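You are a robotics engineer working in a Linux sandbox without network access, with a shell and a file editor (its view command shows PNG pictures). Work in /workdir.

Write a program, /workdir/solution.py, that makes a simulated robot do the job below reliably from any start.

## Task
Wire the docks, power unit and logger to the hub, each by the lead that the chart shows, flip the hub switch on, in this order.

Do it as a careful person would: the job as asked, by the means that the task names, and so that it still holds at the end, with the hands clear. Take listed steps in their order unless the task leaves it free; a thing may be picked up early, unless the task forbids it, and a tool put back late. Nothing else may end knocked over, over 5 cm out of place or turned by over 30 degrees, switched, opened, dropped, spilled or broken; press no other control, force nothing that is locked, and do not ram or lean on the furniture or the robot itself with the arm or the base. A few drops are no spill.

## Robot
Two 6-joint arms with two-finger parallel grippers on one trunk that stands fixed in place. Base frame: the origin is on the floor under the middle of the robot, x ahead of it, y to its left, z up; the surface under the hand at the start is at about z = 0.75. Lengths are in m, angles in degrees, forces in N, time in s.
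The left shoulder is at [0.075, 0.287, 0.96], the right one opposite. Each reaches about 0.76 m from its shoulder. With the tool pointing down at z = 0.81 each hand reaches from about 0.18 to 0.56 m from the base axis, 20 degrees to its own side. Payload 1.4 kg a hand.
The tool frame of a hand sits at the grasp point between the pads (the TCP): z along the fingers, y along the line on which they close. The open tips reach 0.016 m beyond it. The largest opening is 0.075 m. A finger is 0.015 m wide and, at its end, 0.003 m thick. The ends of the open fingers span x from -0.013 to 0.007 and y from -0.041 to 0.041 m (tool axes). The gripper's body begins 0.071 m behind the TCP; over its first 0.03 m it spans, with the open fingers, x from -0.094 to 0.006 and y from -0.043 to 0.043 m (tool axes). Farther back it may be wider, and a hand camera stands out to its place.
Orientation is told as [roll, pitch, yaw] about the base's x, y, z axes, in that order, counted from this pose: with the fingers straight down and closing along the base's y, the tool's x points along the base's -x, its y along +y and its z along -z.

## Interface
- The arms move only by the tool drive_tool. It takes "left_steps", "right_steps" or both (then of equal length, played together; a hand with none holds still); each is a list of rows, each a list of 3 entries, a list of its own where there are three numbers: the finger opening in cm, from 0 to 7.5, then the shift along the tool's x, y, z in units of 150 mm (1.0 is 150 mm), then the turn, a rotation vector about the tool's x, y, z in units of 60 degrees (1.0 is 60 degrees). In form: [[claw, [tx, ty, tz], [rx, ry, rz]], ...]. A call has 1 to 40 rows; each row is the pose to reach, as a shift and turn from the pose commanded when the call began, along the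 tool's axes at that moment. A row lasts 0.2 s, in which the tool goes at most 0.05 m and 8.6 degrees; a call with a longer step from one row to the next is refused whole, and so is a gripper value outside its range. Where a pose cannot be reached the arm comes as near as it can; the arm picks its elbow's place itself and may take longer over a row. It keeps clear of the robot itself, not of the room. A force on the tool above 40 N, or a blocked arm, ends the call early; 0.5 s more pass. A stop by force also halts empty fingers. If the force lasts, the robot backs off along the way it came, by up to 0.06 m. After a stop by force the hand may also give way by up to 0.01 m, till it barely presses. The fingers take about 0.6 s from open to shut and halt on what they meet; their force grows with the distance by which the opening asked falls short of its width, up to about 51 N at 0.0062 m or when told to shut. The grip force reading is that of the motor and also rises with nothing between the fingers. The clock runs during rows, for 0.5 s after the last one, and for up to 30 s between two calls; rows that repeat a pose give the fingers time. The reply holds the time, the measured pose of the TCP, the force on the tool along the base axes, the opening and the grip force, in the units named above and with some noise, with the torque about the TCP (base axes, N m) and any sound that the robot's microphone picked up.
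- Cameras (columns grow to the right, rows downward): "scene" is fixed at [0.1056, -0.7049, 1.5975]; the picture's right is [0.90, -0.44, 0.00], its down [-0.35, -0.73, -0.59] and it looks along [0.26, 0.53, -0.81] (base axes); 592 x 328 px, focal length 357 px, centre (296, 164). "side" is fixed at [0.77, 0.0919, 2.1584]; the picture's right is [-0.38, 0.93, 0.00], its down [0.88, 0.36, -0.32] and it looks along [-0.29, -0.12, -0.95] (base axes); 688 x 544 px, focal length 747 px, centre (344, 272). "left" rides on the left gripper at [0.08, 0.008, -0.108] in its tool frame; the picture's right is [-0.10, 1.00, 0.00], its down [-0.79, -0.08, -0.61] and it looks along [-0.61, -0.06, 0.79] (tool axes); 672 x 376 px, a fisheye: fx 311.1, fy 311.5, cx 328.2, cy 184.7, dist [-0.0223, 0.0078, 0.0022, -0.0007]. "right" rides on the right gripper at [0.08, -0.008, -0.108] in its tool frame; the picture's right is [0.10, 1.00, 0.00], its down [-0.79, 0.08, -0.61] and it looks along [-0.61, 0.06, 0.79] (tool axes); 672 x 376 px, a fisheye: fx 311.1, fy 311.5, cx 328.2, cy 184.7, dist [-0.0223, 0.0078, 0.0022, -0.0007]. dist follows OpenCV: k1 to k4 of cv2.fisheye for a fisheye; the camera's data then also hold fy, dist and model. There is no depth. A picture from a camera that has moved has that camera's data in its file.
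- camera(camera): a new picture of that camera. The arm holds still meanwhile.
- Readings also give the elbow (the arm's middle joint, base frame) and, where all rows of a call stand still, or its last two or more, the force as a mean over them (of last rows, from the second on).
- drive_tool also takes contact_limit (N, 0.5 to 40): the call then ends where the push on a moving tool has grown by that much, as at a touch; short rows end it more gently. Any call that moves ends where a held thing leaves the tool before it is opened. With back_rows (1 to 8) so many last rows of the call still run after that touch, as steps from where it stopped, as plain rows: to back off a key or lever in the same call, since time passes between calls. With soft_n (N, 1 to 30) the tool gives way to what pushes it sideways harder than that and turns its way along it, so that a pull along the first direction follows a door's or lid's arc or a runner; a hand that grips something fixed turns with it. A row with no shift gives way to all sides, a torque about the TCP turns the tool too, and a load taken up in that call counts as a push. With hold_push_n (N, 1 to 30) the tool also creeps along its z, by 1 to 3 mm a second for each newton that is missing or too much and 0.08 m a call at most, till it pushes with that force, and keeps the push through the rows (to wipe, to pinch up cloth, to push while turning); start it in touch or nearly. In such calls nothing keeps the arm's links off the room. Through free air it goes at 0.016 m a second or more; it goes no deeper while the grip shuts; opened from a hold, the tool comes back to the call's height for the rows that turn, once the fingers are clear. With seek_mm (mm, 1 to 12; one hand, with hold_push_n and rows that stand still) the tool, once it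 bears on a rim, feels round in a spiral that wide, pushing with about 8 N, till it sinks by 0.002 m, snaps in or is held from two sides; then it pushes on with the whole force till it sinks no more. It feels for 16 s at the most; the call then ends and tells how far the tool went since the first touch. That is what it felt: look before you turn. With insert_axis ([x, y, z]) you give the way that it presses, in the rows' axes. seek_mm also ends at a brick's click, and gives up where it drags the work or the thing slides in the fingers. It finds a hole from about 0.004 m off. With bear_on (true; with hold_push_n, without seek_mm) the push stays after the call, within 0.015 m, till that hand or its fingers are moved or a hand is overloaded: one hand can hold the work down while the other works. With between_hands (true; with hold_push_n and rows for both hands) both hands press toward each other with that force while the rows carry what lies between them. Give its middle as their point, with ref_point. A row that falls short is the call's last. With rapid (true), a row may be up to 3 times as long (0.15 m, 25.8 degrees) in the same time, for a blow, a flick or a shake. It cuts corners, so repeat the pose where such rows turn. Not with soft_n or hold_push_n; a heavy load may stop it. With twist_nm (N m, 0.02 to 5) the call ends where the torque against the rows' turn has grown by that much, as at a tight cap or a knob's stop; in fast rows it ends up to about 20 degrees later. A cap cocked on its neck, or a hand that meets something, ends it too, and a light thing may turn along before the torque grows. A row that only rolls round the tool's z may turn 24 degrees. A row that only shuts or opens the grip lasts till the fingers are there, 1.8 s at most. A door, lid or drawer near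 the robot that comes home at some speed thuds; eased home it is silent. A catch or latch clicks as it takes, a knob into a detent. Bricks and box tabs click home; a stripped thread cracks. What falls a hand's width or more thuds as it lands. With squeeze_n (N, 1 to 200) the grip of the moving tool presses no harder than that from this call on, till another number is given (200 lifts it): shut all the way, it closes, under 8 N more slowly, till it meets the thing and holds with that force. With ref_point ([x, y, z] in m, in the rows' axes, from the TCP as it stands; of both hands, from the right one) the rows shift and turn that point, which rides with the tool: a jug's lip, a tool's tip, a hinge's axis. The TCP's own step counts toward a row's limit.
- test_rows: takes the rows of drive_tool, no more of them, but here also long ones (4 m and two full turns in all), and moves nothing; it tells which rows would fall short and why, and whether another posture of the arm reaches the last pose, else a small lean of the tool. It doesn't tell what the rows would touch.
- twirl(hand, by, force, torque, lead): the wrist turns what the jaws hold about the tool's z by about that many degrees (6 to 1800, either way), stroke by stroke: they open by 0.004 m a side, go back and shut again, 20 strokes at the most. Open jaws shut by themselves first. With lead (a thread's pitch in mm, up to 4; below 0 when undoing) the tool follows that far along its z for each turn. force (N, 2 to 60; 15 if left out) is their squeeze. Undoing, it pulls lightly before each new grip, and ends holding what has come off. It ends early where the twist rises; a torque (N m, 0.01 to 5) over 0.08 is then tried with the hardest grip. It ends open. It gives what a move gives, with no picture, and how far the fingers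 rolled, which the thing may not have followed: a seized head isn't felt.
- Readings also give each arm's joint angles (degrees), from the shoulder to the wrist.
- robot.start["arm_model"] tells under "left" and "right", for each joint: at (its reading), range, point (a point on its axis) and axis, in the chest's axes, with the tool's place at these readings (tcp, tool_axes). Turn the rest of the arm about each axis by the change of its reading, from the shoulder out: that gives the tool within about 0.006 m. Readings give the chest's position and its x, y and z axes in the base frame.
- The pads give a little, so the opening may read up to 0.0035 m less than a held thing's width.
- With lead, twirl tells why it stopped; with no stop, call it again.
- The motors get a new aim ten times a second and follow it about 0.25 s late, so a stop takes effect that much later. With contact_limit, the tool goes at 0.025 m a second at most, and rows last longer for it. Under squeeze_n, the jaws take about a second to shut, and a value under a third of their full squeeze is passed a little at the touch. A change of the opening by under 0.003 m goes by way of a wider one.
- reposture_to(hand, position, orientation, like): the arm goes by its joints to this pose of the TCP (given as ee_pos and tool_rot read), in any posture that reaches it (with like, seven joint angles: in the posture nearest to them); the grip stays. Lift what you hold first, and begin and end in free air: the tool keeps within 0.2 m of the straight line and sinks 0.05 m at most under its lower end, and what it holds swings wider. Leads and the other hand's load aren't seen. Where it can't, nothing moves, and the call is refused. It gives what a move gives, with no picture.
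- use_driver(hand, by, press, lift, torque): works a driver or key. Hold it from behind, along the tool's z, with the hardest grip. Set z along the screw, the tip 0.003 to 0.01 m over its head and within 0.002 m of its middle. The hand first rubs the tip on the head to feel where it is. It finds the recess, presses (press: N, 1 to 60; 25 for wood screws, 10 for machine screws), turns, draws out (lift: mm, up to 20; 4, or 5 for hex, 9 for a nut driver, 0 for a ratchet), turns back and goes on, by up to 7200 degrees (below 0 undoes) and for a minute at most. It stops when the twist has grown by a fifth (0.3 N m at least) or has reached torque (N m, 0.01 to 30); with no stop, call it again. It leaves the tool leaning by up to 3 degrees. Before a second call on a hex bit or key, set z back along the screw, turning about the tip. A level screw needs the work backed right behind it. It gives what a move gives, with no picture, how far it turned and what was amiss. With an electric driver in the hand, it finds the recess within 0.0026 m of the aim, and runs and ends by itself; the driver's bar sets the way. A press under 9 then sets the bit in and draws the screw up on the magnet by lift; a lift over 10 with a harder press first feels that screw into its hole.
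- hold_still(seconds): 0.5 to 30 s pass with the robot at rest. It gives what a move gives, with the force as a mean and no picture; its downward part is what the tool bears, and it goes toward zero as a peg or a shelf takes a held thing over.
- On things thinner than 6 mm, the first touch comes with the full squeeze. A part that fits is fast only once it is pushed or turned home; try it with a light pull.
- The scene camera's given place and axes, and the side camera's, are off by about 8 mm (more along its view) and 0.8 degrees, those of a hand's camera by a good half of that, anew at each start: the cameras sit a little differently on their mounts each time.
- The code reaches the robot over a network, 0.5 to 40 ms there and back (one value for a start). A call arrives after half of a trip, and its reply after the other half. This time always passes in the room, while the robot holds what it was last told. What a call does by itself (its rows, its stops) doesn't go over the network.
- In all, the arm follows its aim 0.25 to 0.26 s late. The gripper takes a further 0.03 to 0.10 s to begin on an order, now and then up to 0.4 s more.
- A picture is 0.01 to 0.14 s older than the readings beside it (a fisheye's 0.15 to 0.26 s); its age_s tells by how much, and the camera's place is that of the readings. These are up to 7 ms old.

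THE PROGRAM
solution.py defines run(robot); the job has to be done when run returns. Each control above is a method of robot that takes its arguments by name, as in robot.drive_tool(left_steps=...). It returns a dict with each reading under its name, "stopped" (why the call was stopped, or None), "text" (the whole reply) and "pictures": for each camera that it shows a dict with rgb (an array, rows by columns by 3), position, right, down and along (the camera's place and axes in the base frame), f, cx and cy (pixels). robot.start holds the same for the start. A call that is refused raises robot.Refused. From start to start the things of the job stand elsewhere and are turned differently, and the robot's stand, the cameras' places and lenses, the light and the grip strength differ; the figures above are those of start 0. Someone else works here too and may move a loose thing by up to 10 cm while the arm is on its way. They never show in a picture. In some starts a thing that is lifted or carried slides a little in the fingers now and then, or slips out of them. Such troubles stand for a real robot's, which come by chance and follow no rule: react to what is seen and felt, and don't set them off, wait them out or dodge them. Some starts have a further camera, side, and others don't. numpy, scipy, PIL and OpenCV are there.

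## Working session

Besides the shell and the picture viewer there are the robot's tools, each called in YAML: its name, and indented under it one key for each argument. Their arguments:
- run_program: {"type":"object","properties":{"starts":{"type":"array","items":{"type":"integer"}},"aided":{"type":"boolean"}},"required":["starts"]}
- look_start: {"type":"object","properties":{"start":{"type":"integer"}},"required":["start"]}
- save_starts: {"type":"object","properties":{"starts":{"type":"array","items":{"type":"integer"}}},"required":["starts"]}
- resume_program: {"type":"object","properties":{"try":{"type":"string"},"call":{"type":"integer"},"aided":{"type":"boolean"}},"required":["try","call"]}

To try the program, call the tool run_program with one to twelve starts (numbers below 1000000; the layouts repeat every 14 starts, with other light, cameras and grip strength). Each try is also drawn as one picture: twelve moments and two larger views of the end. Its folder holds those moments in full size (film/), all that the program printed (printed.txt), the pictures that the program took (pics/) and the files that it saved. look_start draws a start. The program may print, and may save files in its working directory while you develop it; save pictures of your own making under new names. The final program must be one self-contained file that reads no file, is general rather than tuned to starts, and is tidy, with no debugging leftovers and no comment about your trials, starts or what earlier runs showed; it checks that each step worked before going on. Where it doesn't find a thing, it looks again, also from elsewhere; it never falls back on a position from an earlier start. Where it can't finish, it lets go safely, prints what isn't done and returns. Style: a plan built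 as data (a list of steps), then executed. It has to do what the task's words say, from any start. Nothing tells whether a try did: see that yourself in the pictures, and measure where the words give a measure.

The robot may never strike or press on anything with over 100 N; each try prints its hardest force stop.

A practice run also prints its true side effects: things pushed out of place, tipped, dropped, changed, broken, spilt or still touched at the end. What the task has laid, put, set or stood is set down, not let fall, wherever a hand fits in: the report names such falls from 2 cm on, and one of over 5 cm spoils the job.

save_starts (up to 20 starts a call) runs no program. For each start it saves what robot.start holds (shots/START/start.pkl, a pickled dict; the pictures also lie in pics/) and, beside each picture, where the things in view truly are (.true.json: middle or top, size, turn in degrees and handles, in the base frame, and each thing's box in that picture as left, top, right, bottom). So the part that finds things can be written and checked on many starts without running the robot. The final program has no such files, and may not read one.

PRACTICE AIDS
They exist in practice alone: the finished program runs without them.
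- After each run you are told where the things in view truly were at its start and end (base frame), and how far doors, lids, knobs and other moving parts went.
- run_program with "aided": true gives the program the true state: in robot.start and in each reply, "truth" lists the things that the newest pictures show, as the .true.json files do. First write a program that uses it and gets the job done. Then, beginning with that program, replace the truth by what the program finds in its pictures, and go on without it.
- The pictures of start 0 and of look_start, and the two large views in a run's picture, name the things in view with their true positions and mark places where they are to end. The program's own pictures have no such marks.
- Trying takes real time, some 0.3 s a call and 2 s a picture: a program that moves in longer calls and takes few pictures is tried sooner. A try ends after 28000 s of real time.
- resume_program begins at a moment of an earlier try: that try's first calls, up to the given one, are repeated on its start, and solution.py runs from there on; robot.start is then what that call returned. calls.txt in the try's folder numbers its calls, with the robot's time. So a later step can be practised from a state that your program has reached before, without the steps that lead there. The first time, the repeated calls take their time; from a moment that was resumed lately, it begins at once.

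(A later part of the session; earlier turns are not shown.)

View /workdir/view/a.png

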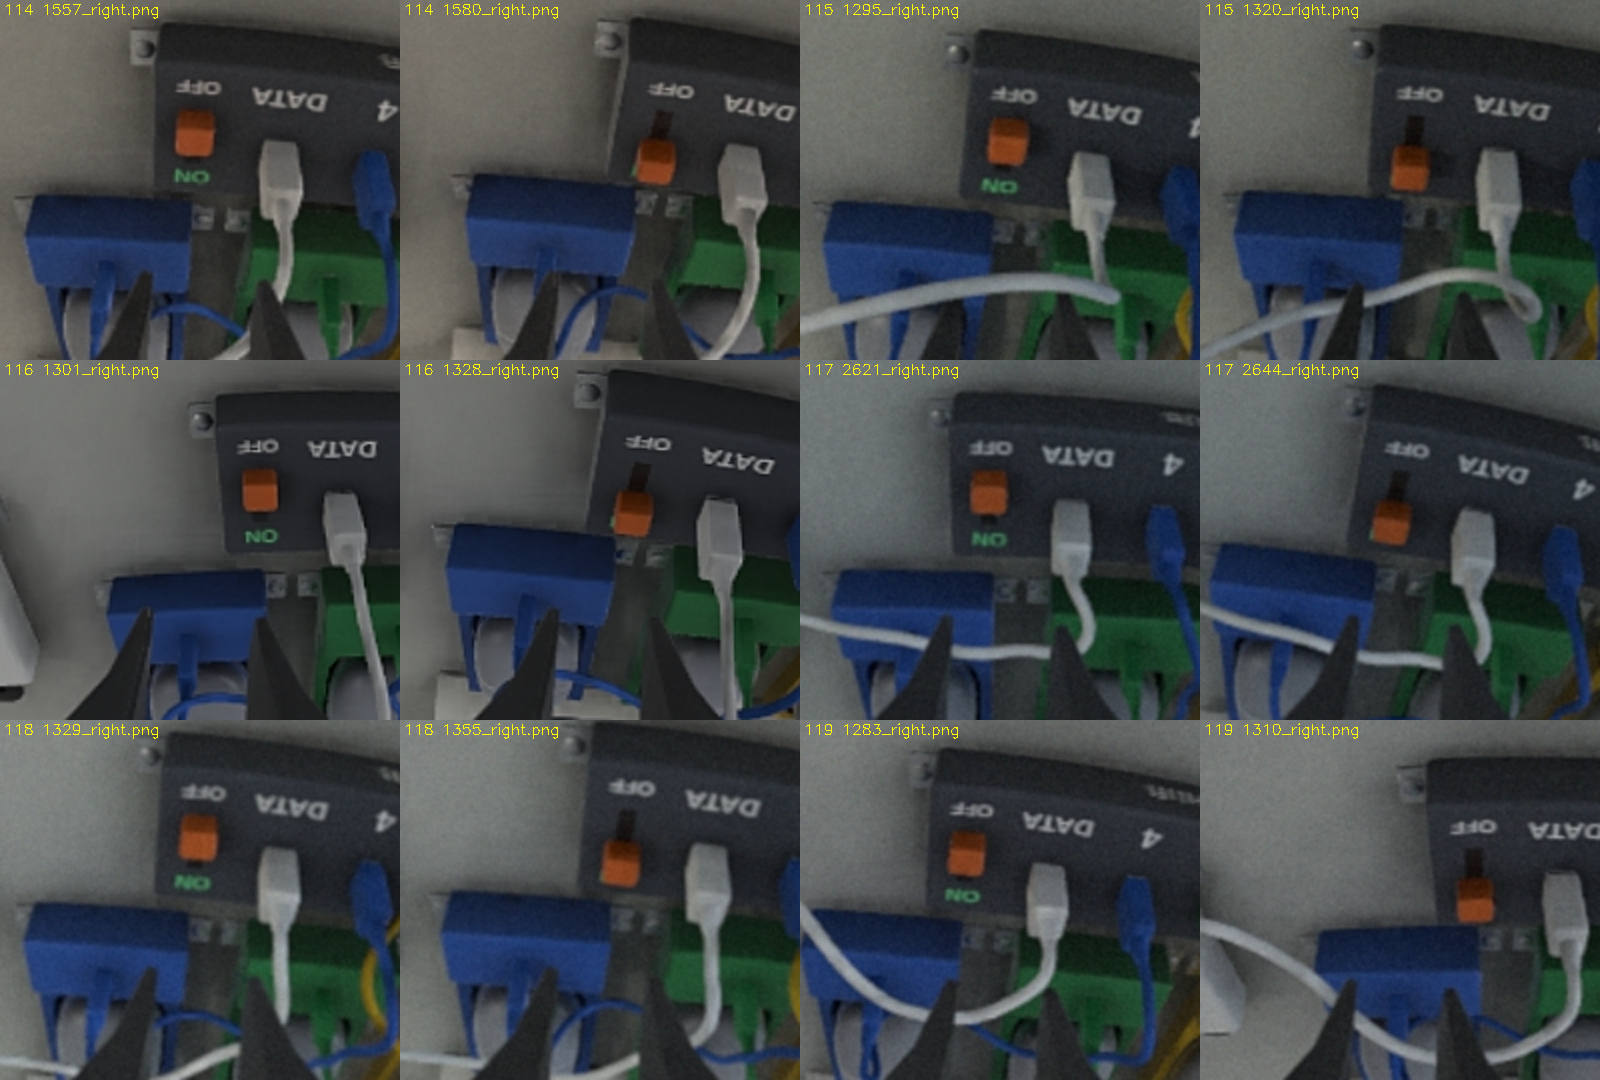

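```bash
cd /workdir; sed -n 285,555p src/e_arm.py
```

```text
            path = chain(self.hand, np.linspace(last, q, 9))[2]
            change = path[1:].minus(path[:-1])
            count = int(8 * max(norm(change[:, :3]).max() / step, np.degrees(norm(change[:, 3:]).max()) / 8)) + 1
            rows += list(np.linspace(last, q, count + 1)[1:])
            last = q
        said, self.resting = "", self.resting and not rows
        for first in range(0, len(rows), MOST_ROWS):
            reads = chain(self.hand, np.array(rows[first:first + MOST_ROWS]))[2]
            short = re.search(r"\(row (\d+): ([^;]*)", self.rig.call("test_rows", **self.rows(reads))["text"])
            if short:
                if "other arm" not in short[2]:
                    self.failures += [(rows[first + int(short[1]) - 1], 12)] * 2
                raise Obstructed(f"the {self.hand} arm cannot go there: {short[2]}")
            before, pops = self.load and self.twist(), self.rig.pops
            sunk = self.load and self.load.sunk(self.pose @ self.load.pose)
            start, reply = self.pose.p, self.rig.call("drive_tool", **self.rows(reads))
            said += reply["text"]
            self.note_aim(reads[-1], reply)
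            if sunk:
                self.rig.pops = max(self.rig.pops - 1, pops)  # one pop is that of the plug in hand
            if self.rig.pops > pops:
                self.rig.popped_at = min(start, self.pose.p, key=lambda point: -self.rig.thicket(point)) * [1, 1, 0.3]
            if self.load:
                self.load.twist = wrapped(self.load.twist + self.twist() - before, 720)
                self.load.follow(self.pose @ self.load.pose)
            if reply["stopped"] and not (pressing and "blocked" in reply["stopped"]):
                raise Trouble(reply["stopped"])
        return said

    def grip(self, opening, rows=2, **squeeze):
        self.opening = opening
        self.note_aim(self.aim, self.rig.call("drive_tool", **self.rows(Pose.join([self.aim] * rows)), **squeeze))
        return self.gap

    def balls(self, q):
        """Balls that cover the hand and the arm: their middles and radii."""
        joints, axes, tool = chain(self.hand, q + np.degrees(self.model.terms[6:12]))
        hand = hand_shape(max(self.opening, 0.012)).balls
        motor = joints[..., 4, :] + 0.055 * SIDE[self.hand] * axes[..., 4, :]
        links = [motor] + [joints[..., a, :] + share * (joints[..., a + 1, :] - joints[..., a, :])
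                           for a, share in ((3, 0), (2, 0.75), (2, 0.5), (2, 0.25), (2, 0), (1, 0.5), (1, 0))]
        middles = np.concatenate([tool @ hand[:, :3], np.stack(links, -2)], -2)
        return self.model.foot() @ middles, np.concatenate([hand[:, 3], np.full(len(links), 0.045)])

    def crowding(self, q, lead=NOWHERE):
        """A cost for nearing the trunk, the fence, the standing leads, a loose lead, and postures that failed."""
        middles, radii = self.balls(q)
        trunk = (box_distance(self.rig.base().inv() @ middles, TRUNK) - radii)[..., :-3].min(-1)
        fence = (np.abs(middles[..., 1]) + radii)[..., :-3].max(-1) - FENCE
        cost = np.minimum(np.maximum(0.024 - trunk, 0) / 0.01, 3) ** 2 + (np.maximum(fence, 0) / 0.01) ** 2
        for points, margin, weight in ((self.rig.cords, 0.01, 50), (lead, 0.015, 150)):
            cost = cost + weight * np.maximum(margin + radii - ball_distance(middles, points, 0), 0).max(-1)
        cost = cost + 6 * self.rig.thicket(middles[..., self.HOOKS, :]).max(-1)
        return cost + sum(3 * np.exp(-dot(q - failed, q - failed) / width ** 2) for failed, width in self.failures)

    def risk(self, q, alone=False, lead=NOWHERE):
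        """A cost for nearing anything; over 10 is a touch."""
        return self.nearness(q, alone) + self.crowding(q, lead)

    def nearness(self, q, alone=False):
        """The part of the risk that comes from the table, the devices and the other arm."""
        middles, radii = self.balls(q)
        gaps = np.minimum(middles[..., 2], box_distance(middles, self.rig.boxes))
        if not alone:
            others, sizes = self.other.balls(self.other.q)
            gaps = np.minimum(gaps, ball_distance(middles, others, sizes + 0.01 * self.BULKY) - 0.01 * self.BULKY)
        return 10 * (np.maximum(0.03 - (gaps - radii).min(-1), 0) / 0.03) ** 3

    def way_out(self):
        """Postures that draw the empty fingers back along their own line, out of any loop of a lead."""
        backs = np.linspace(0, 0.16, 9)
        lifts = np.repeat([0, 0.4, 1], 5)[:, None]
        leans = np.tile([0 * X, X, -X, Y, -Y], (3, 1))[:, None]
        ways = self.model.tool(self.aim_q).backed(backs).shifted((lifts * np.maximum(backs - 0.04, 0))[..., None] * Z)
        ways = ways @ Pose(R=spin(3.5 * backs[:, None] * leans))
        q = self.model.joints(ways)
        near, crowd = self.nearness(q), self.crowding(q)
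        free = (self.model.room(ways) > 1) & (near < max(near[0, 0], 3) + 0.5) & (crowd < crowd[0, 0] + 3)
        caught = 0.6 * self.rig.thicket(ways.p) + np.maximum(0.11 - ball_distance(ways.p, self.rig.lead, 0), 0)
        passable = np.cumprod(free | (backs == 0), 1)
        costs = np.where(passable, caught + 0.01 * backs + 0.015 * (lifts + norm(leans)), np.inf)
        way, end = np.unravel_index(costs.argmin(), costs.shape)
        note(self.hand, 'way out', way, end, mm(caught[way, [0, end]]))  #D
        return q[way, 1:end + 1]

    def back_off(self):
        with suppress(Obstructed):
            self.drive(self.way_out(), 0.025)

    def travel(self, tool):
        """Goes to a pose through free air, by the best of many ways."""
        goal, count = self.model.joints(tool), 120
        if not self.load:
            self.back_off()
        for scatter in (1, 1.5, 2):
            start = self.aim_q
            shares = (RANDOM.uniform(0, 0.5, (count, 2)) + [0, 0.5])[..., None]
            detour = RANDOM.normal([-0.015, 0, 0.06], 0.05, (count, 1, 3)) + RANDOM.normal(0, 0.025, (count, 2, 3))
            vias = self.model.tool(start + shares * (goal - start))
            vias = vias.shifted(detour * np.linspace(0, 1.5 * scatter, count)[:, None, None])
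            ways = np.hstack([np.tile(start, (count, 1, 1)), self.model.joints(vias), np.tile(goal, (count, 1, 1))])
            path = np.linspace(ways[:, :-1], ways[:, 1:], 7, axis=2).reshape(count, -1, 6)
            near, tools = self.nearness(path), self.model.tool(path)
            if self.load:
                near = near + self.load.strain(tools @ self.load.pose)
            risks = near + self.crowding(path, NOWHERE if self.load else self.rig.lead)
            lengths = norm(np.diff(tools.p, axis=1)) + 0.002 * np.abs(np.diff(path, axis=1)).max(-1)
            costs = (lengths * (3 + 10 * risks[:, 1:])).sum(1) + risks.max(1)
            costs[(self.model.room(vias).min(1) < 1) | (near.max(1) > max(10, near[0, [0, -1]].max() + 1))] = np.inf
            best = costs.argmin()
            note(self.hand, 'travel', mm(tool.p), best, round(costs[best], 1), risks[best, [0, -1]].round(1), round(risks[best].max(), 1))  #D
            if np.isfinite(costs[best]):
                with suppress(Obstructed):
                    self.drive([*ways[best, 1:], *self.shaken(goal)[3:]], 0.03 if self.load else 0.04)
                    if self.jolted:
                        self.aim, self.jolted = self.read, False
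                    self.sag = np.zeros(6)
                    return
        self.failures.append((goal, 20))
        raise Trouble(f"the {self.hand} arm has no free way")

    def viewpoint(self, target, distance, liking, alone):
        """The cost and pose of the best free place to see the target from; liking judges lines of sight."""
        count = 2500
        turns = tool_axes(RANDOM.uniform(-150, 150, count), RANDOM.uniform(-40, 70, count))
        farther, aside = RANDOM.uniform(0, 0.8, count) ** 2, RANDOM.normal(0, 0.12, count)
        gaze = unit(GAZE + aside[:, None] * Y) * distance * (1 + farther[:, None])
        tools = Pose(target - (turns @ (LENS + gaze)[..., None])[..., 0], turns)
        keep = self.model.room(tools) > 4
        if not keep.any():
            return np.inf, None
        tools, other = tools[keep], self.other.pose.inv()
        q, sights = self.model.joints(tools), unit(target - tools @ LENS)
        targets, base = np.tile(target, (len(q), 1)), self.rig.base().inv()
        grazing = sum(hidden(base @ targets, base @ (tools @ LENS), TRUNK[:1] + margin * np.array([0, 0, 0, 1, 0, 1]))
                      for margin in (0.005, 0.017, 0.03))
        blocked = hidden(targets, tools @ LENS, self.rig.boxes)
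        for solid in () if alone else hand_shape(self.other.gap).seen:
            blocked |= solid.hit(other @ target, -sights @ other.R.T) < distance
        costs = (self.risk(q, alone, self.rig.lead) + 5 * blocked + 2.5 * grazing - liking(sights)
                 + 0.005 * np.abs(q - self.aim_q).max(-1) + 3 * (farther + aside ** 2)[keep]
                 + 0.3 * np.abs(tools.x[:, 1]))
        return costs.min(), tools[costs.argmin()]

    @staticmethod
    def shaken(q, shake=1.0):
        """Postures that die away round q, so that the joints' friction lets them come to rest there."""
        return [q + shake * size * np.array([1, 1, 1, 2, 2, 2]) for size in (0.5, -0.4, 0.3, -0.2, 0.1, 0)]

    def line(self, end, spacing=0.015):
        start = self.model.tool(self.aim_q)
        change = end.minus(start)
        shares = np.linspace(0, 1, int(norm(change[:3]) / spacing) + 2)[1:, None]
        return list(self.model.joints(start.nudged(shares * change)))

    def slide(self, tool, step=0.02):
        """Goes straight to a pose."""
        return self.drive(self.line(tool, step), 1.1 * step)

    def settle(self, tool, within=0.001, shake=1.0, point=PAD, tries=4):
        """Brings a point of the tool to rest as at this pose, despite sag and friction. Returns how far off it is."""
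        goal = self.model.joints(tool)
        errors = []  #D
        for _ in range(tries):
            q = goal + self.sag
            self.drive(self.line(self.model.tool(q)) + self.shaken(q, shake), 0.02)
            errors.append(mm(self.pose @ point - tool @ point))  #D
            if norm(self.pose @ point - tool @ point) < within:
                break
            self.sag = np.clip(self.sag + 0.7 * (goal - self.q), -2.5, 2.5)
        note(self.hand, 'settle', *errors, self.sag.round(2))  #D
        return norm(self.pose @ point - tool @ point)

    def pressing(self, tool, point, force):
        """The postures to command so that a point of the tool presses with this force."""
        q = self.model.joints(tool)
        points, axes, _ = chain(self.hand, q)
        foot = self.model.foot()
        levers = (tool @ point)[..., None, :] - foot @ points
        return q + np.degrees(np.cross(axes @ foot.R.T, levers) @ force / STIFFNESS)

    def rest(self):
        """Goes out of the way, up in front of its shoulder. If the other hand bars that, it goes first."""
        def go(arm):
            if not arm.resting:
                arm.travel(arm.model.foot() @ Pose([0.29, 0.33 * SIDE[arm.hand], 1.0], tool_axes(0, 5)))
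            arm.resting = True

        try:
            go(self)
        except Trouble:
            if self.other.load:
                raise
            go(self.other)
            go(self)

    def look(self, patient=True):
        """A picture from the hand's camera, placed on the bench as well as the devices allow.

        If many of their edges are in view and do not fit, the arm may not have been at rest, so it looks again.
        """
        picture = Picture(self.rig.call("camera", camera=self.hand)["pictures"][self.hand])
        q = joints_for(self.hand, picture.given @ self.model.mount.inv())[0]
        guess, slope = self.model.camera(q)
        picture.pose = guess
        for solid in hand_shape(self.gap).seen[:5]:
            picture.cover(solid, self.model.tool(q), ["black"], 0.001)
        for solid in hand_shape(self.other.gap).seen:
            picture.cover(solid, self.other.pose, ["black"], 0.001)
        picture.cover(box_solid(*TRUNK[0]), self.rig.base(), PAINT, 0.005)
        stage = np.digitize(len(self.model.sightings), [1, ENOUGH_SIGHTINGS])
        doubt = slope @ self.model.covariance @ slope.T + (4 if stage == 2 else 40) * self.model.SLACK
        starts = guess.nudged(RANDOM.multivariate_normal(np.zeros(6), doubt, 30) * (np.arange(30) > 0)[:, None])
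        if stage == 0:
            match_bench(picture, doubt)
            starts = Pose().nudged(RANDOM.normal(size=(60, 6)) * ([0.002] * 3 + [0.025] * 2 + [0.005])) @ picture.pose
        fits = []
        for picture.pose in starts[:2] if stage == 2 else starts:
            fits.append((*fit_camera(picture, guess, doubt, [10, 7, 5, 4, 3, 2, 2][stage:]), picture.pose))
        agree, share, information, picture.pose = max(fits, key=lambda fit: fit[0])
        picture.quality = agree, round(share, 2)  #D
        picture.guess = guess  #D
        if agree >= (60, 45, 25)[stage] and share > (0.72, 0.57, 0.5)[stage]:
            pull = np.linalg.solve(doubt, picture.pose.minus(guess))
            alone = picture.pose.nudged(np.linalg.solve(information + np.linalg.inv(20 * doubt), pull))
            self.model.learn(q, alone, information)
            if not self.other.model.sightings:
                self.other.model.terms[18:21] = self.model.terms[18:21]
        elif patient and stage == 2 and agree > 35 * share and share <= 0.5:
            note('look again', picture.quality)  #D
            self.rig.call("hold_still", seconds=1.5)
            return self.look(patient=False)
        else:
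            picture.pose = guess
        picture.tool = picture.pose @ self.model.lens().inv()
        for box, colours in zip(self.rig.boxes, self.rig.paints):
            picture.cover(box_solid(*box), Pose(), colours, 0.001)
        return picture


class Rig:
    """The robot with its newest readings, and what is in its way: boxes, standing leads and the loose lead."""

    def __init__(self, robot):
        self.robot, self.readings = robot, dict(robot.start)
        self.arms = {hand: Arm(self, hand) for hand in HANDS}
        self.boxes, self.paints, self.cords, self.lead = FIXTURES, FIXTURE_PAINT, NOWHERE, NOWHERE
        self.spans = NOWHERE[None, [0, 0]] * [[1], [-1]]  # both ends of each standing lead
        self.pops = 0  # how many plugs were heard to come out
        self.popped_at = np.zeros(3)  # where the hand was then

    def base(self):
        """The robot's base frame on the bench, by where the two arms have their shoulders."""
        left, right = (self.arms[hand].model.foot() @ SHOULDER[hand] for hand in HANDS)
        turn = spin(np.arctan2(right[0] - left[0], left[1] - right[1]) * Z)
        return Pose((left + right) / 2 - turn @ (SHOULDER["left"] * [1, 0, 1]), turn)

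    def thicket(self, points):
        """How deep these points are in the space that the standing leads could reach."""
        return np.maximum(CORD + 0.01 - norm(points[..., None, None, :] - self.spans).sum(-1).min(-1), 0)

    def call(self, name, **arguments):
        try:
            reply = getattr(self.robot, name)(**arguments)
        except self.robot.Refused as refusal:
            raise Trouble(f"{name} was refused: {refusal}")
        self.readings.update(reply)
        self.pops += sum(sounds.count("pop") for sounds in re.findall("heard:.*", reply["text"]))
        return reply
```

```bash
cd /workdir; sed -n 1,420p src/g_job.py
```

```text
# ---------------------------------------------------------------- the job

LEARNING_POSES = [(-0.09, 0.06, 0.18, 0, 12), (-0.04, 0.12, 0.13, -20, 10), (-0.05, 0.1, 0.1, 0, 30),
                  (-0.03, 0.05, 0.09, -40, 35), (0, 0.1, 0.1, -70, 25), (-0.02, 0.05, 0.1, 20, 35),
                  (-0.12, 0.05, 0.12, -10, 15)]
FLEX = 0.00035  # how far the arm yields unseen for each newton that it presses with
# For each try at a socket: the way along which the tip first pushes leads aside, how wide it feels round,
# and the hardest press.
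TRIES = [(None, 0.004, 14), (None, 0.006, 14), (X, 0.005, 18), (Y, 0.007, 22), (-X, 0.006, 22)]
LEAST_FILL = {**dict.fromkeys(DOCK_Y, 0.2), "black": 0.5, "white": -0.45}
LEAST_SHARPNESS = 0.41


def from_above(sights):
    return -6 * sights[:, 2]


def along_the_row(sights):
    return 6 * np.minimum(np.abs(sights[:, 1]), 0.7) - 10 * np.maximum(np.abs(sights[:, 2] + 0.5) - 0.1, 0)


def staleness(sights, used):
    """How much these lines of sight resemble those that were used."""
    return sum(np.exp(-(degrees_between(sights, sight) / 25) ** 2) for sight in used)


def pinched(plug, pose, gap):
    """Where the pads bring a plug that was at this pose in the hand, and which of its axes they close along."""
    near_metal = (pose.inv() @ PAD)[2] > -0.01  # there a gap that fits the wrong side means that only the metal is held
    misfit = plug.misfit(gap) + (np.abs(pose.R[1, :2]) < 0.45) * (1 if near_metal else 0.0003)
    if misfit.min() > 0.0018:
        raise Trouble(f"the fingers are {1000 * gap:.1f} mm apart, which does not fit the plug")
    side, along = misfit.argmin(), unit(pose.z * [1, 0, 1])
    across = np.copysign(1, pose.R[1, side]) * Y
    face = pose @ MIDDLE * [1, 0, 1] + BODY / 2 * along
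    return Pose.from_axes(face, np.cross(across, along) if side else across, along), side


class Job:
    """The steps of the plan.

    ends lists the plugs that belong into sockets so far. seated holds, for each socket that is done,
    its load and the plug's pose.
    """

    def __init__(self, robot):
        self.rig, self.planner = Rig(robot), None
        self.arms, self.ends, self.seated, self.arches = self.rig.arms, [], {}, {}

    @property
    def holder(self):
        return next((arm for arm in self.arms.values() if arm.load), None)

    def calibrate(self):
        """Lets each hand find the devices from many sides, which tells where the hand truly is."""
        self.withdraw()
        for hand, arm in self.arms.items():
            side, pictures = SIDE[hand], []
            for x, y, z, yaw, lean in LEARNING_POSES * 2:
                if len(arm.model.sightings) >= ENOUGH_SIGHTINGS:
                    break
                tools = Pose([x, side * y, z] + np.linspace(0, -0.12, 9)[:, None] * X, tool_axes(side * yaw, lean))
                with suppress(Trouble):
                    arm.travel(tools[np.minimum(arm.model.room(tools), 6).argmax()])
                pictures.append(arm.look())
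                note(hand, pictures[-1].quality, tw(pictures[-1].pose.minus(pictures[-1].guess)))  #D
            for y in (0.05, 0.3):
                with suppress(Trouble):
                    arm.travel(arm.viewpoint(np.array([-0.16, side * y, 0]), 0.3, from_above, alone=True)[1])
                pictures.append(arm.look())
            if len(arm.model.sightings) < ENOUGH_SIGHTINGS:
                raise Trouble(f"the {hand} camera did not find the devices")
            arm.model.learn_tips(pictures, arm.gap)
            note(hand, len(arm.model.sightings), mm(arm.model.terms[:3]), np.degrees(arm.model.terms[3:12]).round(1), mm(arm.model.terms[18:21]))  #D
            arm.opening = 0.025
            self.withdraw()
        self.planner = Planner(self.rig)

    def look_at(self, target, distance, liking):
        options = [(*arm.viewpoint(target, distance, liking, alone=True), arm) for arm in self.arms.values()]
        _, tool, arm = min(options, key=lambda option: option[0] + 0.5 * option[2].resting)
        if tool is None:
            raise Trouble("no hand can get a view of that place")
        arm.other.rest()
        arm.travel(tool)
        return arm.look()

    def find(self, load, leniency):
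        """Looks for the loose plug, first where it is expected; returns its pose and pictures of it."""
        places = [spot for spot in SURVEY if not load.fast or norm(spot - load.far) < CORD + 0.05]
        for spot in [load.spot, *sorted(places, key=lambda spot: norm(spot - load.spot))]:
            above = self.look_at(spot + 0.03 * Z, 0.285, from_above)
            found = search_plugs(load.plug, load.colour, [above], load.may_lie_at, 4)
            note('search', load.colour, mm(spot), above.quality, [(round(s), mm(p @ MIDDLE).round().tolist()) for s, p in found])  #D
            for score, guess in found[:2]:
                if score > (8 if load.colour == "white" else 20) and load.may_lie_at(guess @ MIDDLE):
                    pose, pictures, ruled_out = self.inspect(load, guess, above, leniency)
                    if pictures:
                        return pose, [above, *pictures]
                    load.strike(guess @ MIDDLE, 1 + ruled_out)
                    load.strike(pose @ MIDDLE, 1 + 2 * ruled_out)
        load.strikes = NOWHERE
        raise Lost(f"the {load.colour} lead's {load.plug.name} plug was not found")

    def trace(self, load, pose, pictures):
        """Notes the course of a lead that stands in a socket and has its loose plug at this pose."""
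        if load.fast:
            self.rig.lead = trace_lead(slack_lead(pose @ CORD_END, -pose.z, load.far, Z), load.colour, pictures)[3:]

    def inspect(self, load, pose, above, leniency):
        """Takes a close look at what may be the plug.

        Returns its pose, two pictures of it if it is the plug, and whether it surely is not.
        """
        ray, pictures, convincing, spurned = unit(pose @ MIDDLE - above.pose.p), [above], None, []
        kinds = (USB_A, USB_C) if load.colour in DOCK_Y and not load.fast else (load.plug,)
        least_fill, least_sharpness = LEAST_FILL[load.colour] - 3 * leniency, LEAST_SHARPNESS - leniency
        pose = pose.shifted(ray * max((pose @ MIDDLE)[2] - 0.015, 0) / max(-ray[2], 0.3))
        self.trace(load, pose, pictures)

        def framed(picture):
            pixels = picture.project(pose @ (1.3 * load.plug.corners))
            return picture.sees(pixels, norm(pose.p - picture.pose.p) - 0.02).mean() > 0.84

        def aslant(sights):
            apart = sum(np.minimum(degrees_between(sights, pose.p - picture.pose.p), 40) / 12
                        for picture in pictures + spurned)
            steep = np.minimum(-sights[:, 2], 0.65 if pictures else 1)
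            return apart + 5 * steep - 1.5 * np.abs(sights @ pose.z) - np.maximum(sights[:, 1], 0)

        def along_ray(spots):
            return load.may_lie_at(spots) & (norm(np.cross(spots - above.pose.p, ray)) < 0.025)

        for _ in range(3):
            spurned += [picture for picture in pictures if not framed(picture)]
            pictures = [picture for picture in pictures if framed(picture)][-1:]
            pictures.append(self.look_at(pose @ MIDDLE, 0.2, aslant))
            starts = [pose] + [pose for _, pose in search_plugs(load.plug, load.colour, pictures, along_ray, 1)]
            views = [View(picture, load.colour, starts[-1] @ MIDDLE) for picture in pictures]
            fits = [(*fit_resting(plug, views, starts), plug) for plug in kinds]
            pose, _, plug = max(fits, key=lambda fit: fit[1])
            fill, sharpness = np.transpose([view.agreement(plug, pose) for view in views])
            note('inspect', plug.name, desc(pose), [round(f[1]) for f in fits], np.round([fill, sharpness], 2).T.tolist(), pictures[-1].quality)  #D
            show('inspect', views, plug, pose, starts[-1])  #D
            if not load.may_lie_at(pose @ MIDDLE):
                return pose, None, True
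            if framed(pictures[-1]) and (fill[-1] < least_fill or sharpness[-1] < least_sharpness):
                if convincing is None:
                    return pose, None, True
                pose, convincing, spurned = convincing, None, spurned + [pictures.pop()]
            elif framed(pictures[-1]) and sharpness[-1] > 0.57:
                convincing = pose
            if sum(map(framed, pictures)) == 2 and fill[0] > least_fill - 0.4 and sharpness[0] > least_sharpness - 0.07:
                return (pose, pictures, False) if plug is load.plug else (pose, None, True)
        return pose, None, False

    def pick(self, load, leniency):
        plug = load.plug
        pose, pictures = self.find(load, leniency)
        load.twist, load.far = 0.0, load.far if load.fast else None
        load.follow(pose)
        load.socket = max(load.sockets, key=lambda socket: norm(SOCKETS[socket] - load.far))
        self.trace(load, pose, pictures)
        move = self.planner.plan(load, pose, pictures=pictures[1:])
        if not move:
            raise Lost(f"the {load.colour} plug lies where no hand can take it")
        arm, grip = move["arm"], pose.inv() @ move["tool"]
        arm.other.rest()
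        arm.opening = move["width"] + move["play"]
        arm.travel(above_table(move["tool"], arm.opening).backed(STAND_OFF))
        arm.failures.append((arm.model.joints(move["tool"]), 25))
        load.strike(pose @ MIDDLE, 1)
        views = [View(picture, load.colour, pose @ MIDDLE, slack=slack)
                 for picture, slack in zip([*pictures[1:], arm.look()], (0.0015, 0.001, 0.0003))]
        pose = fit_plug(plug, views, pose, [0.0015, 0.0015, 0.0015, 4, 4, 8], resting(plug))[0]
        fill, sharpness = views[-1].agreement(plug, pose)
        note('pregrasp', desc(pose), np.round([fill, sharpness], 2), 'grip slant', degrees_between(grip.z, Z).round(), mm(grip @ PAD), mm(arm.opening), 'roll', np.degrees(np.arcsin((pose @ grip).y[2])).round())  #D
        show('pregrasp', views, plug, pose, pose)  #D
        if fill < LEAST_FILL[load.colour] - 0.5 or sharpness < LEAST_SHARPNESS - 0.1 - leniency:
            raise Trouble(f"the {load.colour} plug is no longer where it was")
        wide, tool = (above_table(pose @ grip, opening) for opening in (arm.opening, move["width"] + SNUG))
        for back, shake, tries in ((0.015, 1, 3), (0.004, 0.5, 1)):
            if arm.settle(wide.backed(back), 0.0015, shake, tries=tries) > 0.008:
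                raise Trouble("something holds the hand back")
        if norm(wide.p - tool.p) > 0.0008:
            arm.drive([arm.model.joints(wide) + arm.sag])
            arm.grip(move["width"] + SNUG)
        if (tool @ FINGERTIP)[2] < 0.008:
            arm.drive([arm.pressing(tool.backed(-0.002), FINGERTIP, -force * Z) + arm.sag for force in (0, 1, 2)])
        else:
            arm.settle(tool, shake=0.5, tries=1)
        note('at grasp', tw(arm.pose.minus(tool)))  #D
        gap = arm.grip(0)
        note('gap', mm(gap))  #D
        load.pose, arm.load = pinched(plug, tool.inv() @ pose, gap)[0], load
        load.doubt, load.suspect, load.moves, load.strikes = 2.2, False, 0, load.strikes[:-1]
        arm.failures.pop()
        arm.slide(tool.backed(STAND_OFF))

    def fit_in_hand(self, arm, views, may_turn):
        """The plug's pose in the hand. It seldom slides and hardly ever turns, so these need strong evidence."""
        load, fits = arm.load, []
        guess, side = pinched(load.plug, load.pose, arm.gap)
        cases = [(guess, 0.001 * load.doubt, 1.6 * load.doubt, 0), (guess, 0.0045, 3, 12)]
        cases += [(guess, 0.005, 18, 18), (guess, 0.005, 18, 18), (guess @ END_FOR_END, 0.003, 12, 30)] * may_turn
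        for start, slide, turn, handicap in cases:
            loose = np.arange(3) != side
            spread = np.concatenate([np.where(loose, slide, 0.0004), np.where(loose, 1.5, turn)])
            pose, score = fit_plug(load.plug, views, start, spread)
            fits.append((score - handicap * (len(views) / 2) ** 0.5, pose))
        pose = max(fits, key=lambda fit: fit[0])[1]
        agreement = np.array([view.agreement(load.plug, pose) for view in views[-2:]])  #D
        note('measure', arm.hand, mm(arm.gap), mm(pose @ MIDDLE - load.pose @ MIDDLE), np.degrees(pose.minus(load.pose)[3:]).round(1), 'slant', degrees_between(pose.z, Z).round(), [round(f[0]) for f in fits], agreement.round(2).tolist(), [v.picture.quality for v in views[-2:]])  #D
        show('measure', views[-2:], load.plug, pose, guess)  #D
        return pose

    def measure(self, arm, sights=None):
        """Finds how the plug sits in the hand, by both hands' cameras, and returns their pictures.

        sights is given where the other hand watches from the side. Only then can a turn be told,
        and a great change is looked at from a second side before it is believed.
        """
        load, views = arm.load, []
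        while True:
            pictures = [arm.look(), arm.other.look()]
            views += [View(picture, load.colour, load.pose @ MIDDLE, pictures[0].tool, slack, in_hand=True)
                      for picture, slack in zip(pictures, (0.0003, 0.0013))]
            pose = self.fit_in_hand(arm, views, may_turn=sights is not None)
            if sights is None or len(views) > 2 or pose.angle_to(load.pose) < 10 and norm(pose.p - load.pose.p) < 0.005:
                load.pose, load.doubt = pose, 1
                return pictures
            self.watch(arm, sights)

    def locate(self, load, pictures, slacks):
        """Where the plug in hand is on the bench, by the pictures that measured it."""
        pose = pictures[0].tool @ load.pose
        views = [View(picture, load.colour, pose @ MIDDLE, slack=slack, in_hand=True)
                 for picture, slack in zip(pictures, slacks)]
        return fit_plug(load.plug, views, pose, [0.0012, 0.0012, 0.0012, 1, 1, 1])[0]

    def hand_over(self, giver, step):
        load, taker, grips = giver.load, giver.other, step["grips"]
        plug, width = load.plug, float(grip_gap(load.plug, grips[0]))
        tool = step["place"] @ load.pose.inv()
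        if giver.nearness(giver.model.joints(tool)) > 1 + giver.nearness(giver.model.joints(tool), alone=True):
            taker.rest()
        giver.travel(tool)
        taker.opening = width + PLAY
        taker.travel((giver.pose @ load.pose @ grips[step["station"]]).backed(STAND_OFF))
        pictures = self.measure(giver)
        pose, load.suspect = self.locate(load, pictures, (0.001, 0.0001)), True
        costs = squeeze(hands_apart(plug, load.pose.inv(), grips)) + step["onward"]
        note('handover', costs.round(1), step['station'])  #D
        if not costs.min() < step["onward"][step["station"]] + 12:
            raise Trouble("there is no room on the plug for the other hand")
        grip = grips[costs.argmin()]
        tool = taker.pose @ pictures[1].tool.inv() @ pose @ grip
        taker.failures.append((taker.model.joints(tool), 25))
        taker.settle(tool.backed(0.025), 0.0012, tries=3)
        taker.settle(tool, 0.001, 0.5, tries=2)
        glance(self.rig, 'meet')  #D
        taken = pinched(plug, grip.inv(), taker.grip(0))[0]
        note('taken', mm(taker.gap), tw(taker.pose.minus(tool)))  #D
        taker.failures.pop()
        leaving = giver.pose.backed(STAND_OFF)
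        load.pose, load.doubt, load.suspect = taken, 1.7, False
        giver.load, taker.load = None, load
        giver.grip(giver.gap + PLAY)
        giver.slide(leaving)
        self.measure(taker)
        giver.back_off()

    def in_plain_view(self, colour, points, sights):
        """For each line of sight, the share of the points that are in view with nothing of this colour behind them."""
        alike = self.rig.boxes[[colour in paints for paints in self.rig.paints]]
        return 1 - np.mean([hidden(point - 0.012 * sights, point - sights, self.rig.boxes)
                            | hidden(point + 0.015 * sights, point + sights, alike) for point in points], 0)

    def watch(self, arm, sights):
        """Lets the other hand look at the plug in this one along a new line of sight, which is added to sights."""
        load, watcher = arm.load, arm.other
        points = arm.pose @ load.pose @ np.outer([0.01, -0.002, -0.014], Z)
        leads = np.vstack([self.rig.lead[3:], self.rig.cords])

        def sideways(lines):
            crossed = np.exp(-(degrees_between(lines[:, None], points[1] - leads).min(1) / 12) ** 2)
            steep = np.maximum(np.abs(lines[:, 2] + 0.42) - 0.15, 0)
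            return (4 * np.minimum(np.abs(lines @ arm.pose.y), 0.8) - 6 * steep
                    + 3 * self.in_plain_view(load.colour, points, lines) - 2 * staleness(lines, sights) - crossed)

        tool = watcher.viewpoint(points[0], 0.225, sideways, alone=False)[1]
        note('watch', 'twist', round(load.twist), unit(points[0] - tool @ LENS).round(2), watcher.risk(watcher.model.joints(tool)).round(1))  #D
        if tool is None:
            raise Trouble("the other hand cannot get a view of the plug")
        watcher.travel(tool)
        sights.append(points[0] - tool @ LENS)
        glance(self.rig, 'hover')  #D

    def aim_at(self, arm, seat, sights):
        """Measures the plug against its socket.

        Returns the tool's pose with the tip at the mouth, and the tip in the tool's frame.
        """
        load = arm.load
        for _ in range(3):
            before, pictures = load.pose, self.measure(arm, sights)
            corners = pictures[0].tool @ load.pose @ load.plug.corners
            slacks = [0.0002 if centre_on_mouth(picture, load.socket, corners) else slack
                      for picture, slack in zip(pictures, (0.0004, 0.0008))]
            carried = arm.pose.inv() @ self.locate(load, pictures, slacks)
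            tool, tip = seat.backed(load.plug.tip[2]) @ carried.inv(), carried @ load.plug.tip
            note('aim', slacks, *[getattr(p, 'mouth', None) for p in pictures], 'refit', mm(arm.pose @ tip - pictures[0].tool @ load.pose @ load.plug.tip), 'off', mm(arm.pose @ tip - seat.p))  #D
            if before.angle_to(load.pose) < 6:
                break
            if self.planner.seating(arm, load.plug, seat, Pose.join([load.pose.inv()])) > 12:
                raise Trouble(f"the {load.colour} plug has turned in the fingers")
            arm.settle(tool.shifted(0.012 * Z), point=tip, tries=1)
        return tool, tip

    def insert(self, arm, seat):
        load, sights, outcomes = arm.load, [], []
        tool = seat.backed(load.plug.tip[2]) @ load.pose.inv()
        descent = arm.model.joints(tool.shifted([0.05 * Z, 0 * Z]))
        if (arm.nearness(descent) - arm.nearness(descent, alone=True)).max() > 1:
            arm.other.rest()
        arm.travel(tool.shifted(0.045 * Z))
        arm.settle(tool.shifted(0.012 * Z), tries=1)
        for attempt, (sweep, width, hardest) in enumerate(TRIES):
            if attempt % 2 == 0:
                self.watch(arm, sights)
            tool, tip = self.aim_at(arm, seat, sights)
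            if sweep is not None:
                way = tool.shifted([0.012 * (Z - sweep), 0.002 * Z - 0.012 * sweep, 0.002 * Z + 0.012 * sweep])
                arm.drive(arm.model.joints(way) + arm.sag, 0.006)
            outcomes.append(self.press(arm, tool, tip, width, hardest))
            if "home" in outcomes:
                return self.let_go(arm, seat)
            arm.settle(tool.shifted(0.01 * Z), point=tip, tries=1)
            if outcomes.count("jammed") == 2:
                break
        arm.failures.append((arm.q, 25))
        raise Trouble(f"the {load.colour} plug did not go into '{load.socket}'")

    def press(self, arm, tool, tip, width, hardest):
        """Presses the plug's tip down from this pose. Returns "home" if it snapped in, else "jammed" or "missed".

        If need be the tip feels round for the socket. A plug that jams on its way in is let align itself
        in a light grip, and is then rocked.
        """
        load, length, depths = arm.load, arm.load.plug.tip[2], []

        def pushing(depth, force, aside=0 * X, tilt=0 * X):
            pose = tool.turned(spin(tilt), tip).shifted(width * aside - depth * Z)
            return arm.pressing(pose, tip, 1.5 * aside - force * Z) + arm.sag

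        def sunk(force):
            way = tool @ tip - arm.pose @ tip
            return way[2] - FLEX * force if norm(way[:2]) < 0.0035 + width else -1

        def home(way):
            said = arm.drive(way + [pushing(0.005, 4), pushing(0.006, 6)], pressing=True)
            depths.append(np.clip(sunk(0), 0, 0.004))
            note(name, mm(arm.pose @ tip - tool @ tip), 'snap' in said, arm.reading('force'))  #D
            for force in range(10, hardest + 1, 4):
                if "snap" in said or "blocked" in said or sunk(force - 4) < (-0.0005 if force == 10 else 0.0005):
                    break
                said = arm.drive([pushing(length, force)] * 2, pressing=True)
                note('home', force, mm(arm.pose @ tip - tool @ tip), 'snap' in said, arm.reading('force'))  #D
            return "snap" in said

        radii = np.concatenate([np.linspace(0.3, 1.1, round(4200 * width)), [0.6, 0.3]])
        spiral = about(Z, RANDOM.uniform(0, 360) + 51.0 * np.arange(len(radii))) @ X * radii[:, None]
        straight = [pushing(depth, force) for depth, force in ((0, 0), (0.002, 0), (0.003, 1), (0.004, 2))]
        arm.settle(tool.shifted(0.003 * Z), 0.0007, point=tip)
        name = 'press'  #D
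        if home(straight):
            return "home"
        name = 'wiggle'  #D
        early = max(0.0025 - depths[0], 0)  # an early touch means that the tip stands farther out
        tool = tool.shifted(-0.8 * early * unit(tool.z * [1, 1, 0]))
        if home([pushing(depths[0], 3, aside) for aside in spiral]):
            return "home"
        arm.drive([pushing(0.005, 2)] * 2, pressing=True)
        note('relaxed', mm(sunk(2)))  #D
        jammed = sunk(2) > 0.002
        if jammed:
            arm.drive([arm.q + arm.sag] * 2)
            arm.grip(0, rows=5, squeeze_n=3)
            arm.grip(0, rows=5, squeeze_n=200)
            tilts = 0.07 * about(Z, 60.0 * np.arange(12)) @ X + 0.04 * np.cos(2.4 * np.arange(12))[:, None] * Z
            rocking = [pushing(length, 11, tilt=tilt) for tilt in tilts]
            said = arm.drive([pushing(0.7 * length, 6), *rocking], pressing=True)
            note('rocked', mm(arm.pose @ tip - tool @ tip), 'snap' in said, mm(arm.gap))  #D
            name = 'again'  #D
            if "snap" in said or home([]):
                return "home"
        show('missed', [View(a.look(), arm.load.colour, tool @ tip) for a in (arm, arm.other)], arm.load.plug, arm.pose @ arm.load.pose, tool)  #D
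        load.doubt = 2
        arm.drive(straight[1::-1] + [pushing(-0.005, -2)])
        return "jammed" if jammed else "missed"

    def let_go(self, arm, seat):
        """Leaves the plug in its socket."""
        load = arm.load
        load.follow(seat)
        self.seated[load.socket], arm.load = (load, seat), None
        print(f"Plugged the {load.colour} lead into '{load.socket}'.")
        if load.fast:
            self.arches[load.colour], self.rig.lead = self.rig.lead[::2], NOWHERE
        self.note_obstacles()
        self.release(arm)
        glance(self.rig, 'done')  #D

    @staticmethod
    def release(arm):
        """Stops pressing, opens the fingers and draws them out."""
        arm.drive([arm.q + arm.sag] * 2)
        leaving = arm.pose.backed(0.04)
        arm.grip(arm.gap + 0.01)
        arm.slide(leaving)
```

```bash
cd /workdir/runs/059_start120; sed -n 60,260p calls.txt | awk '{printf "%s:%s:%s ", $1,$2,substr($4,1,4)} END{print ""}'; ls pics | head -80 | tr '\n' ' '; cat /workdir/dev/pics.py; cat /workdir/dev/sw.py
```

```text
60:73.4:came 61:73.7:test 62:75.6:driv 63:83.0:test 64:85.5:driv 65:85.5:came 66:86.6:test 67:89.1:driv 68:89.1:came 69:93.8:test 70:95.1:driv 71:95.2:test 72:98.3:driv 73:98.3:came 74:99.1:test 75:101.6:driv 76:101.6:test 77:103.5:driv 78:103.5:test 79:104.7:driv 80:105.8:driv 81:105.8:test 82:107.1:driv 83:107.3:test 84:111.0:driv 85:113.0:hold 86:113.0:test 87:114.2:driv 88:115.0:test 89:118.5:driv 90:118.7:test 91:123.4:driv 92:123.4:test 93:124.9:driv 94:125.0:came 95:125.1:came 96:126.6:test 97:129.1:driv 98:129.1:test 99:131.2:driv 100:132.3:driv 101:133.5:driv 102:133.5:test 103:134.8:driv 104:134.8:came 105:134.9:came 106:135.9:test 107:136.7:driv 108:137.4:test 109:142.2:driv 110:142.2:test 111:143.3:driv 112:143.3:test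 113:145.6:driv 114:145.8:test 115:150.6:driv 116:150.6:test 117:151.3:driv 118:151.3:came 119:151.5:came 120:154.1:test 121:156.0:driv 122:156.0:test 123:157.9:driv 124:157.9:test 125:159.9:driv 126:159.9:test 127:161.8:driv 128:161.8:test 129:163.6:driv 130:163.6:test 131:164.5:driv 132:164.5:test 133:165.7:driv 134:166.8:driv 135:166.8:test 136:167.9:driv 137:168.0:test 138:169.7:driv 139:169.9:test 140:173.6:driv 141:173.6:test 142:174.3:driv 143:174.4:test 144:177.8:driv 145:177.9:came 146:179.1:test 147:183.8:driv 148:183.8:test 149:186.6:driv 150:186.6:came 151:191.4:test 152:192.7:driv 153:192.8:test 154:197.6:driv 155:197.6:test 156:198.3:driv 157:198.3:came 158:199.1:test 159:201.7:driv 160:201.7:test 161:203.6:driv 162:203.6:test 163:204.3:driv 164:205.5:driv 165:205.5:test 166:206.6:driv 167:207.7:driv 168:207.7:test 169:209.1:driv 170:210.1:test 171:212.6:driv 172:212.7:test 173:217.5:driv 174:217.5:test 175:218.3:driv 176:218.3:came 177:218.4:came 178:219.8:test 179:222.3:driv 180:222.4:test 181:224.5:driv 182:224.5:test 183:226.6:driv 184:226.6:test 185:228.6:driv 186:229.7:driv 187:230.6:driv 188:230.6:test 189:231.7:driv 190:232.7:driv 191:232.7:test 192:234.8:driv 193:234.9:test 194:237.9:driv 195:237.9:came 196:238.1:came 197:240.2:test 198:240.9:driv 199:241.0:test 200:242.7:driv 201:242.8:came 202:242.9:came 203:249.6:test 204:251.2:driv 205:251.3:test 206:255.0:driv 207:255.1:test 208:257.4:driv 209:257.4:test 210:258.8:driv 211:259.9:driv 212:259.9:test 213:261.0:driv 214:261.1:test 215:261.8:driv 216:262.0:test 217:265.3:driv 218:265.3:came 219:266.5:test 220:269.6:driv 221:269.6:came 222:273.5:test 223:274.6:driv 224:274.7:test 225:277.9:driv 226:277.9:came 227:278.6:test 228:280.9:driv 229:280.9:test 230:282.9:driv 231:282.9:test 232:284.0:driv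 233:285.3:driv 234:285.4:test 235:286.7:driv 236:287.4:test 237:291.0:driv 238:291.1:test 239:295.8:driv 240:295.8:test 241:297.1:driv 242:297.1:came 243:297.2:came 244:298.6:test 245:301.1:driv 246:301.1:test 247:303.3:driv 248:303.3:test 249:305.4:driv 250:305.4:test 251:307.4:driv 252:308.5:driv 253:309.6:driv 254:309.6:test 255:310.9:driv 256:310.9:came 257:311.0:came 258:312.1:test 259:313.0:driv 260:313.7:test 
000_left.json 000_left.png 000_right.json 000_right.png 000_scene.json 000_scene.png 000_side.json 000_side.png 008_left.json 008_left.png 012_left.json 012_left.png 016_left.json 016_left.png 019_left.json 019_left.png 023_left.json 023_left.png 026_left.json 026_left.png 030_left.json 030_left.png 034_left.json 034_left.png 037_left.json 037_left.png 043_right.json 043_right.png 047_right.json 047_right.png 050_right.json 050_right.png 054_right.json 054_right.png 058_right.json 058_right.png 061_right.json 061_right.png 065_right.json 065_right.png 069_right.json 069_right.png 072_right.json 072_right.png 079_right.json 079_right.png 083_right.json 083_right.png 089_right.json 089_right.png 1019_left.json 1019_left.png 1022_left.json 1022_left.png 1027_left.json 1027_left.png 1030_left.json 1030_left.png 1035_left.json 1035_left.png 1058_left.json 1058_left.png 1059_right.json 1059_right.png 1075_right.json 1075_right.png 1076_left.json 1076_left.png 1087_right.json 1087_right.png 1088_left.json 1088_left.png 1114_left.json 1114_left.png 1117_left.json 1117_left.png 1119_left.json 1119_left.png 1124_left.json 1124_left.png import sys,glob,cv2,numpy as np
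d=f'/workdir/runs/{sys.argv[1]}/pics'; ims=[]; cols=3
for n in sys.argv[2:]:
    f=glob.glob(f'{d}/{int(n):03d}_*.png')[0]; im=cv2.imread(f)[:,60:-60]; im=cv2.resize(im,(552,376)); cv2.putText(im,f.split('/')[-1],(3,16),0,0.6,(0,255,255),2); ims.append(im)
while len(ims)%cols: ims.append(ims[0]*0)
cv2.imwrite('/workdir/view/a.png',np.vstack([np.hstack(ims[i:i+cols]) for i in range(0,len(ims),cols)]))
import sys,glob,os,cv2,numpy as np
# the last two pictures of each try, cropped round the orange knob
run=sys.argv[1]; rows=[]
for s in sys.argv[2:]:
    fs=sorted(glob.glob(f'/workdir/runs/{run}_start{s}/pics/*.png'),key=lambda f:int(os.path.basename(f).split('_')[0]))[-2:]
    ims=[]
    for f in fs:
        im=cv2.imread(f); c=im[20:200,228:428]
        c=cv2.resize(c,None,fx=2,fy=2,interpolation=cv2.INTER_CUBIC); cv2.putText(c,f'{s} {os.path.basename(f)}',(3,14),0,0.5,(0,255,255),1); ims.append(c)
    rows.append(np.hstack(ims))
while len(rows)%2: rows.append(rows[0]*0)
cv2.imwrite('/workdir/view/a.png',np.vstack([np.hstack(rows[i:i+2]) for i in range(0,len(rows),2)]))
```

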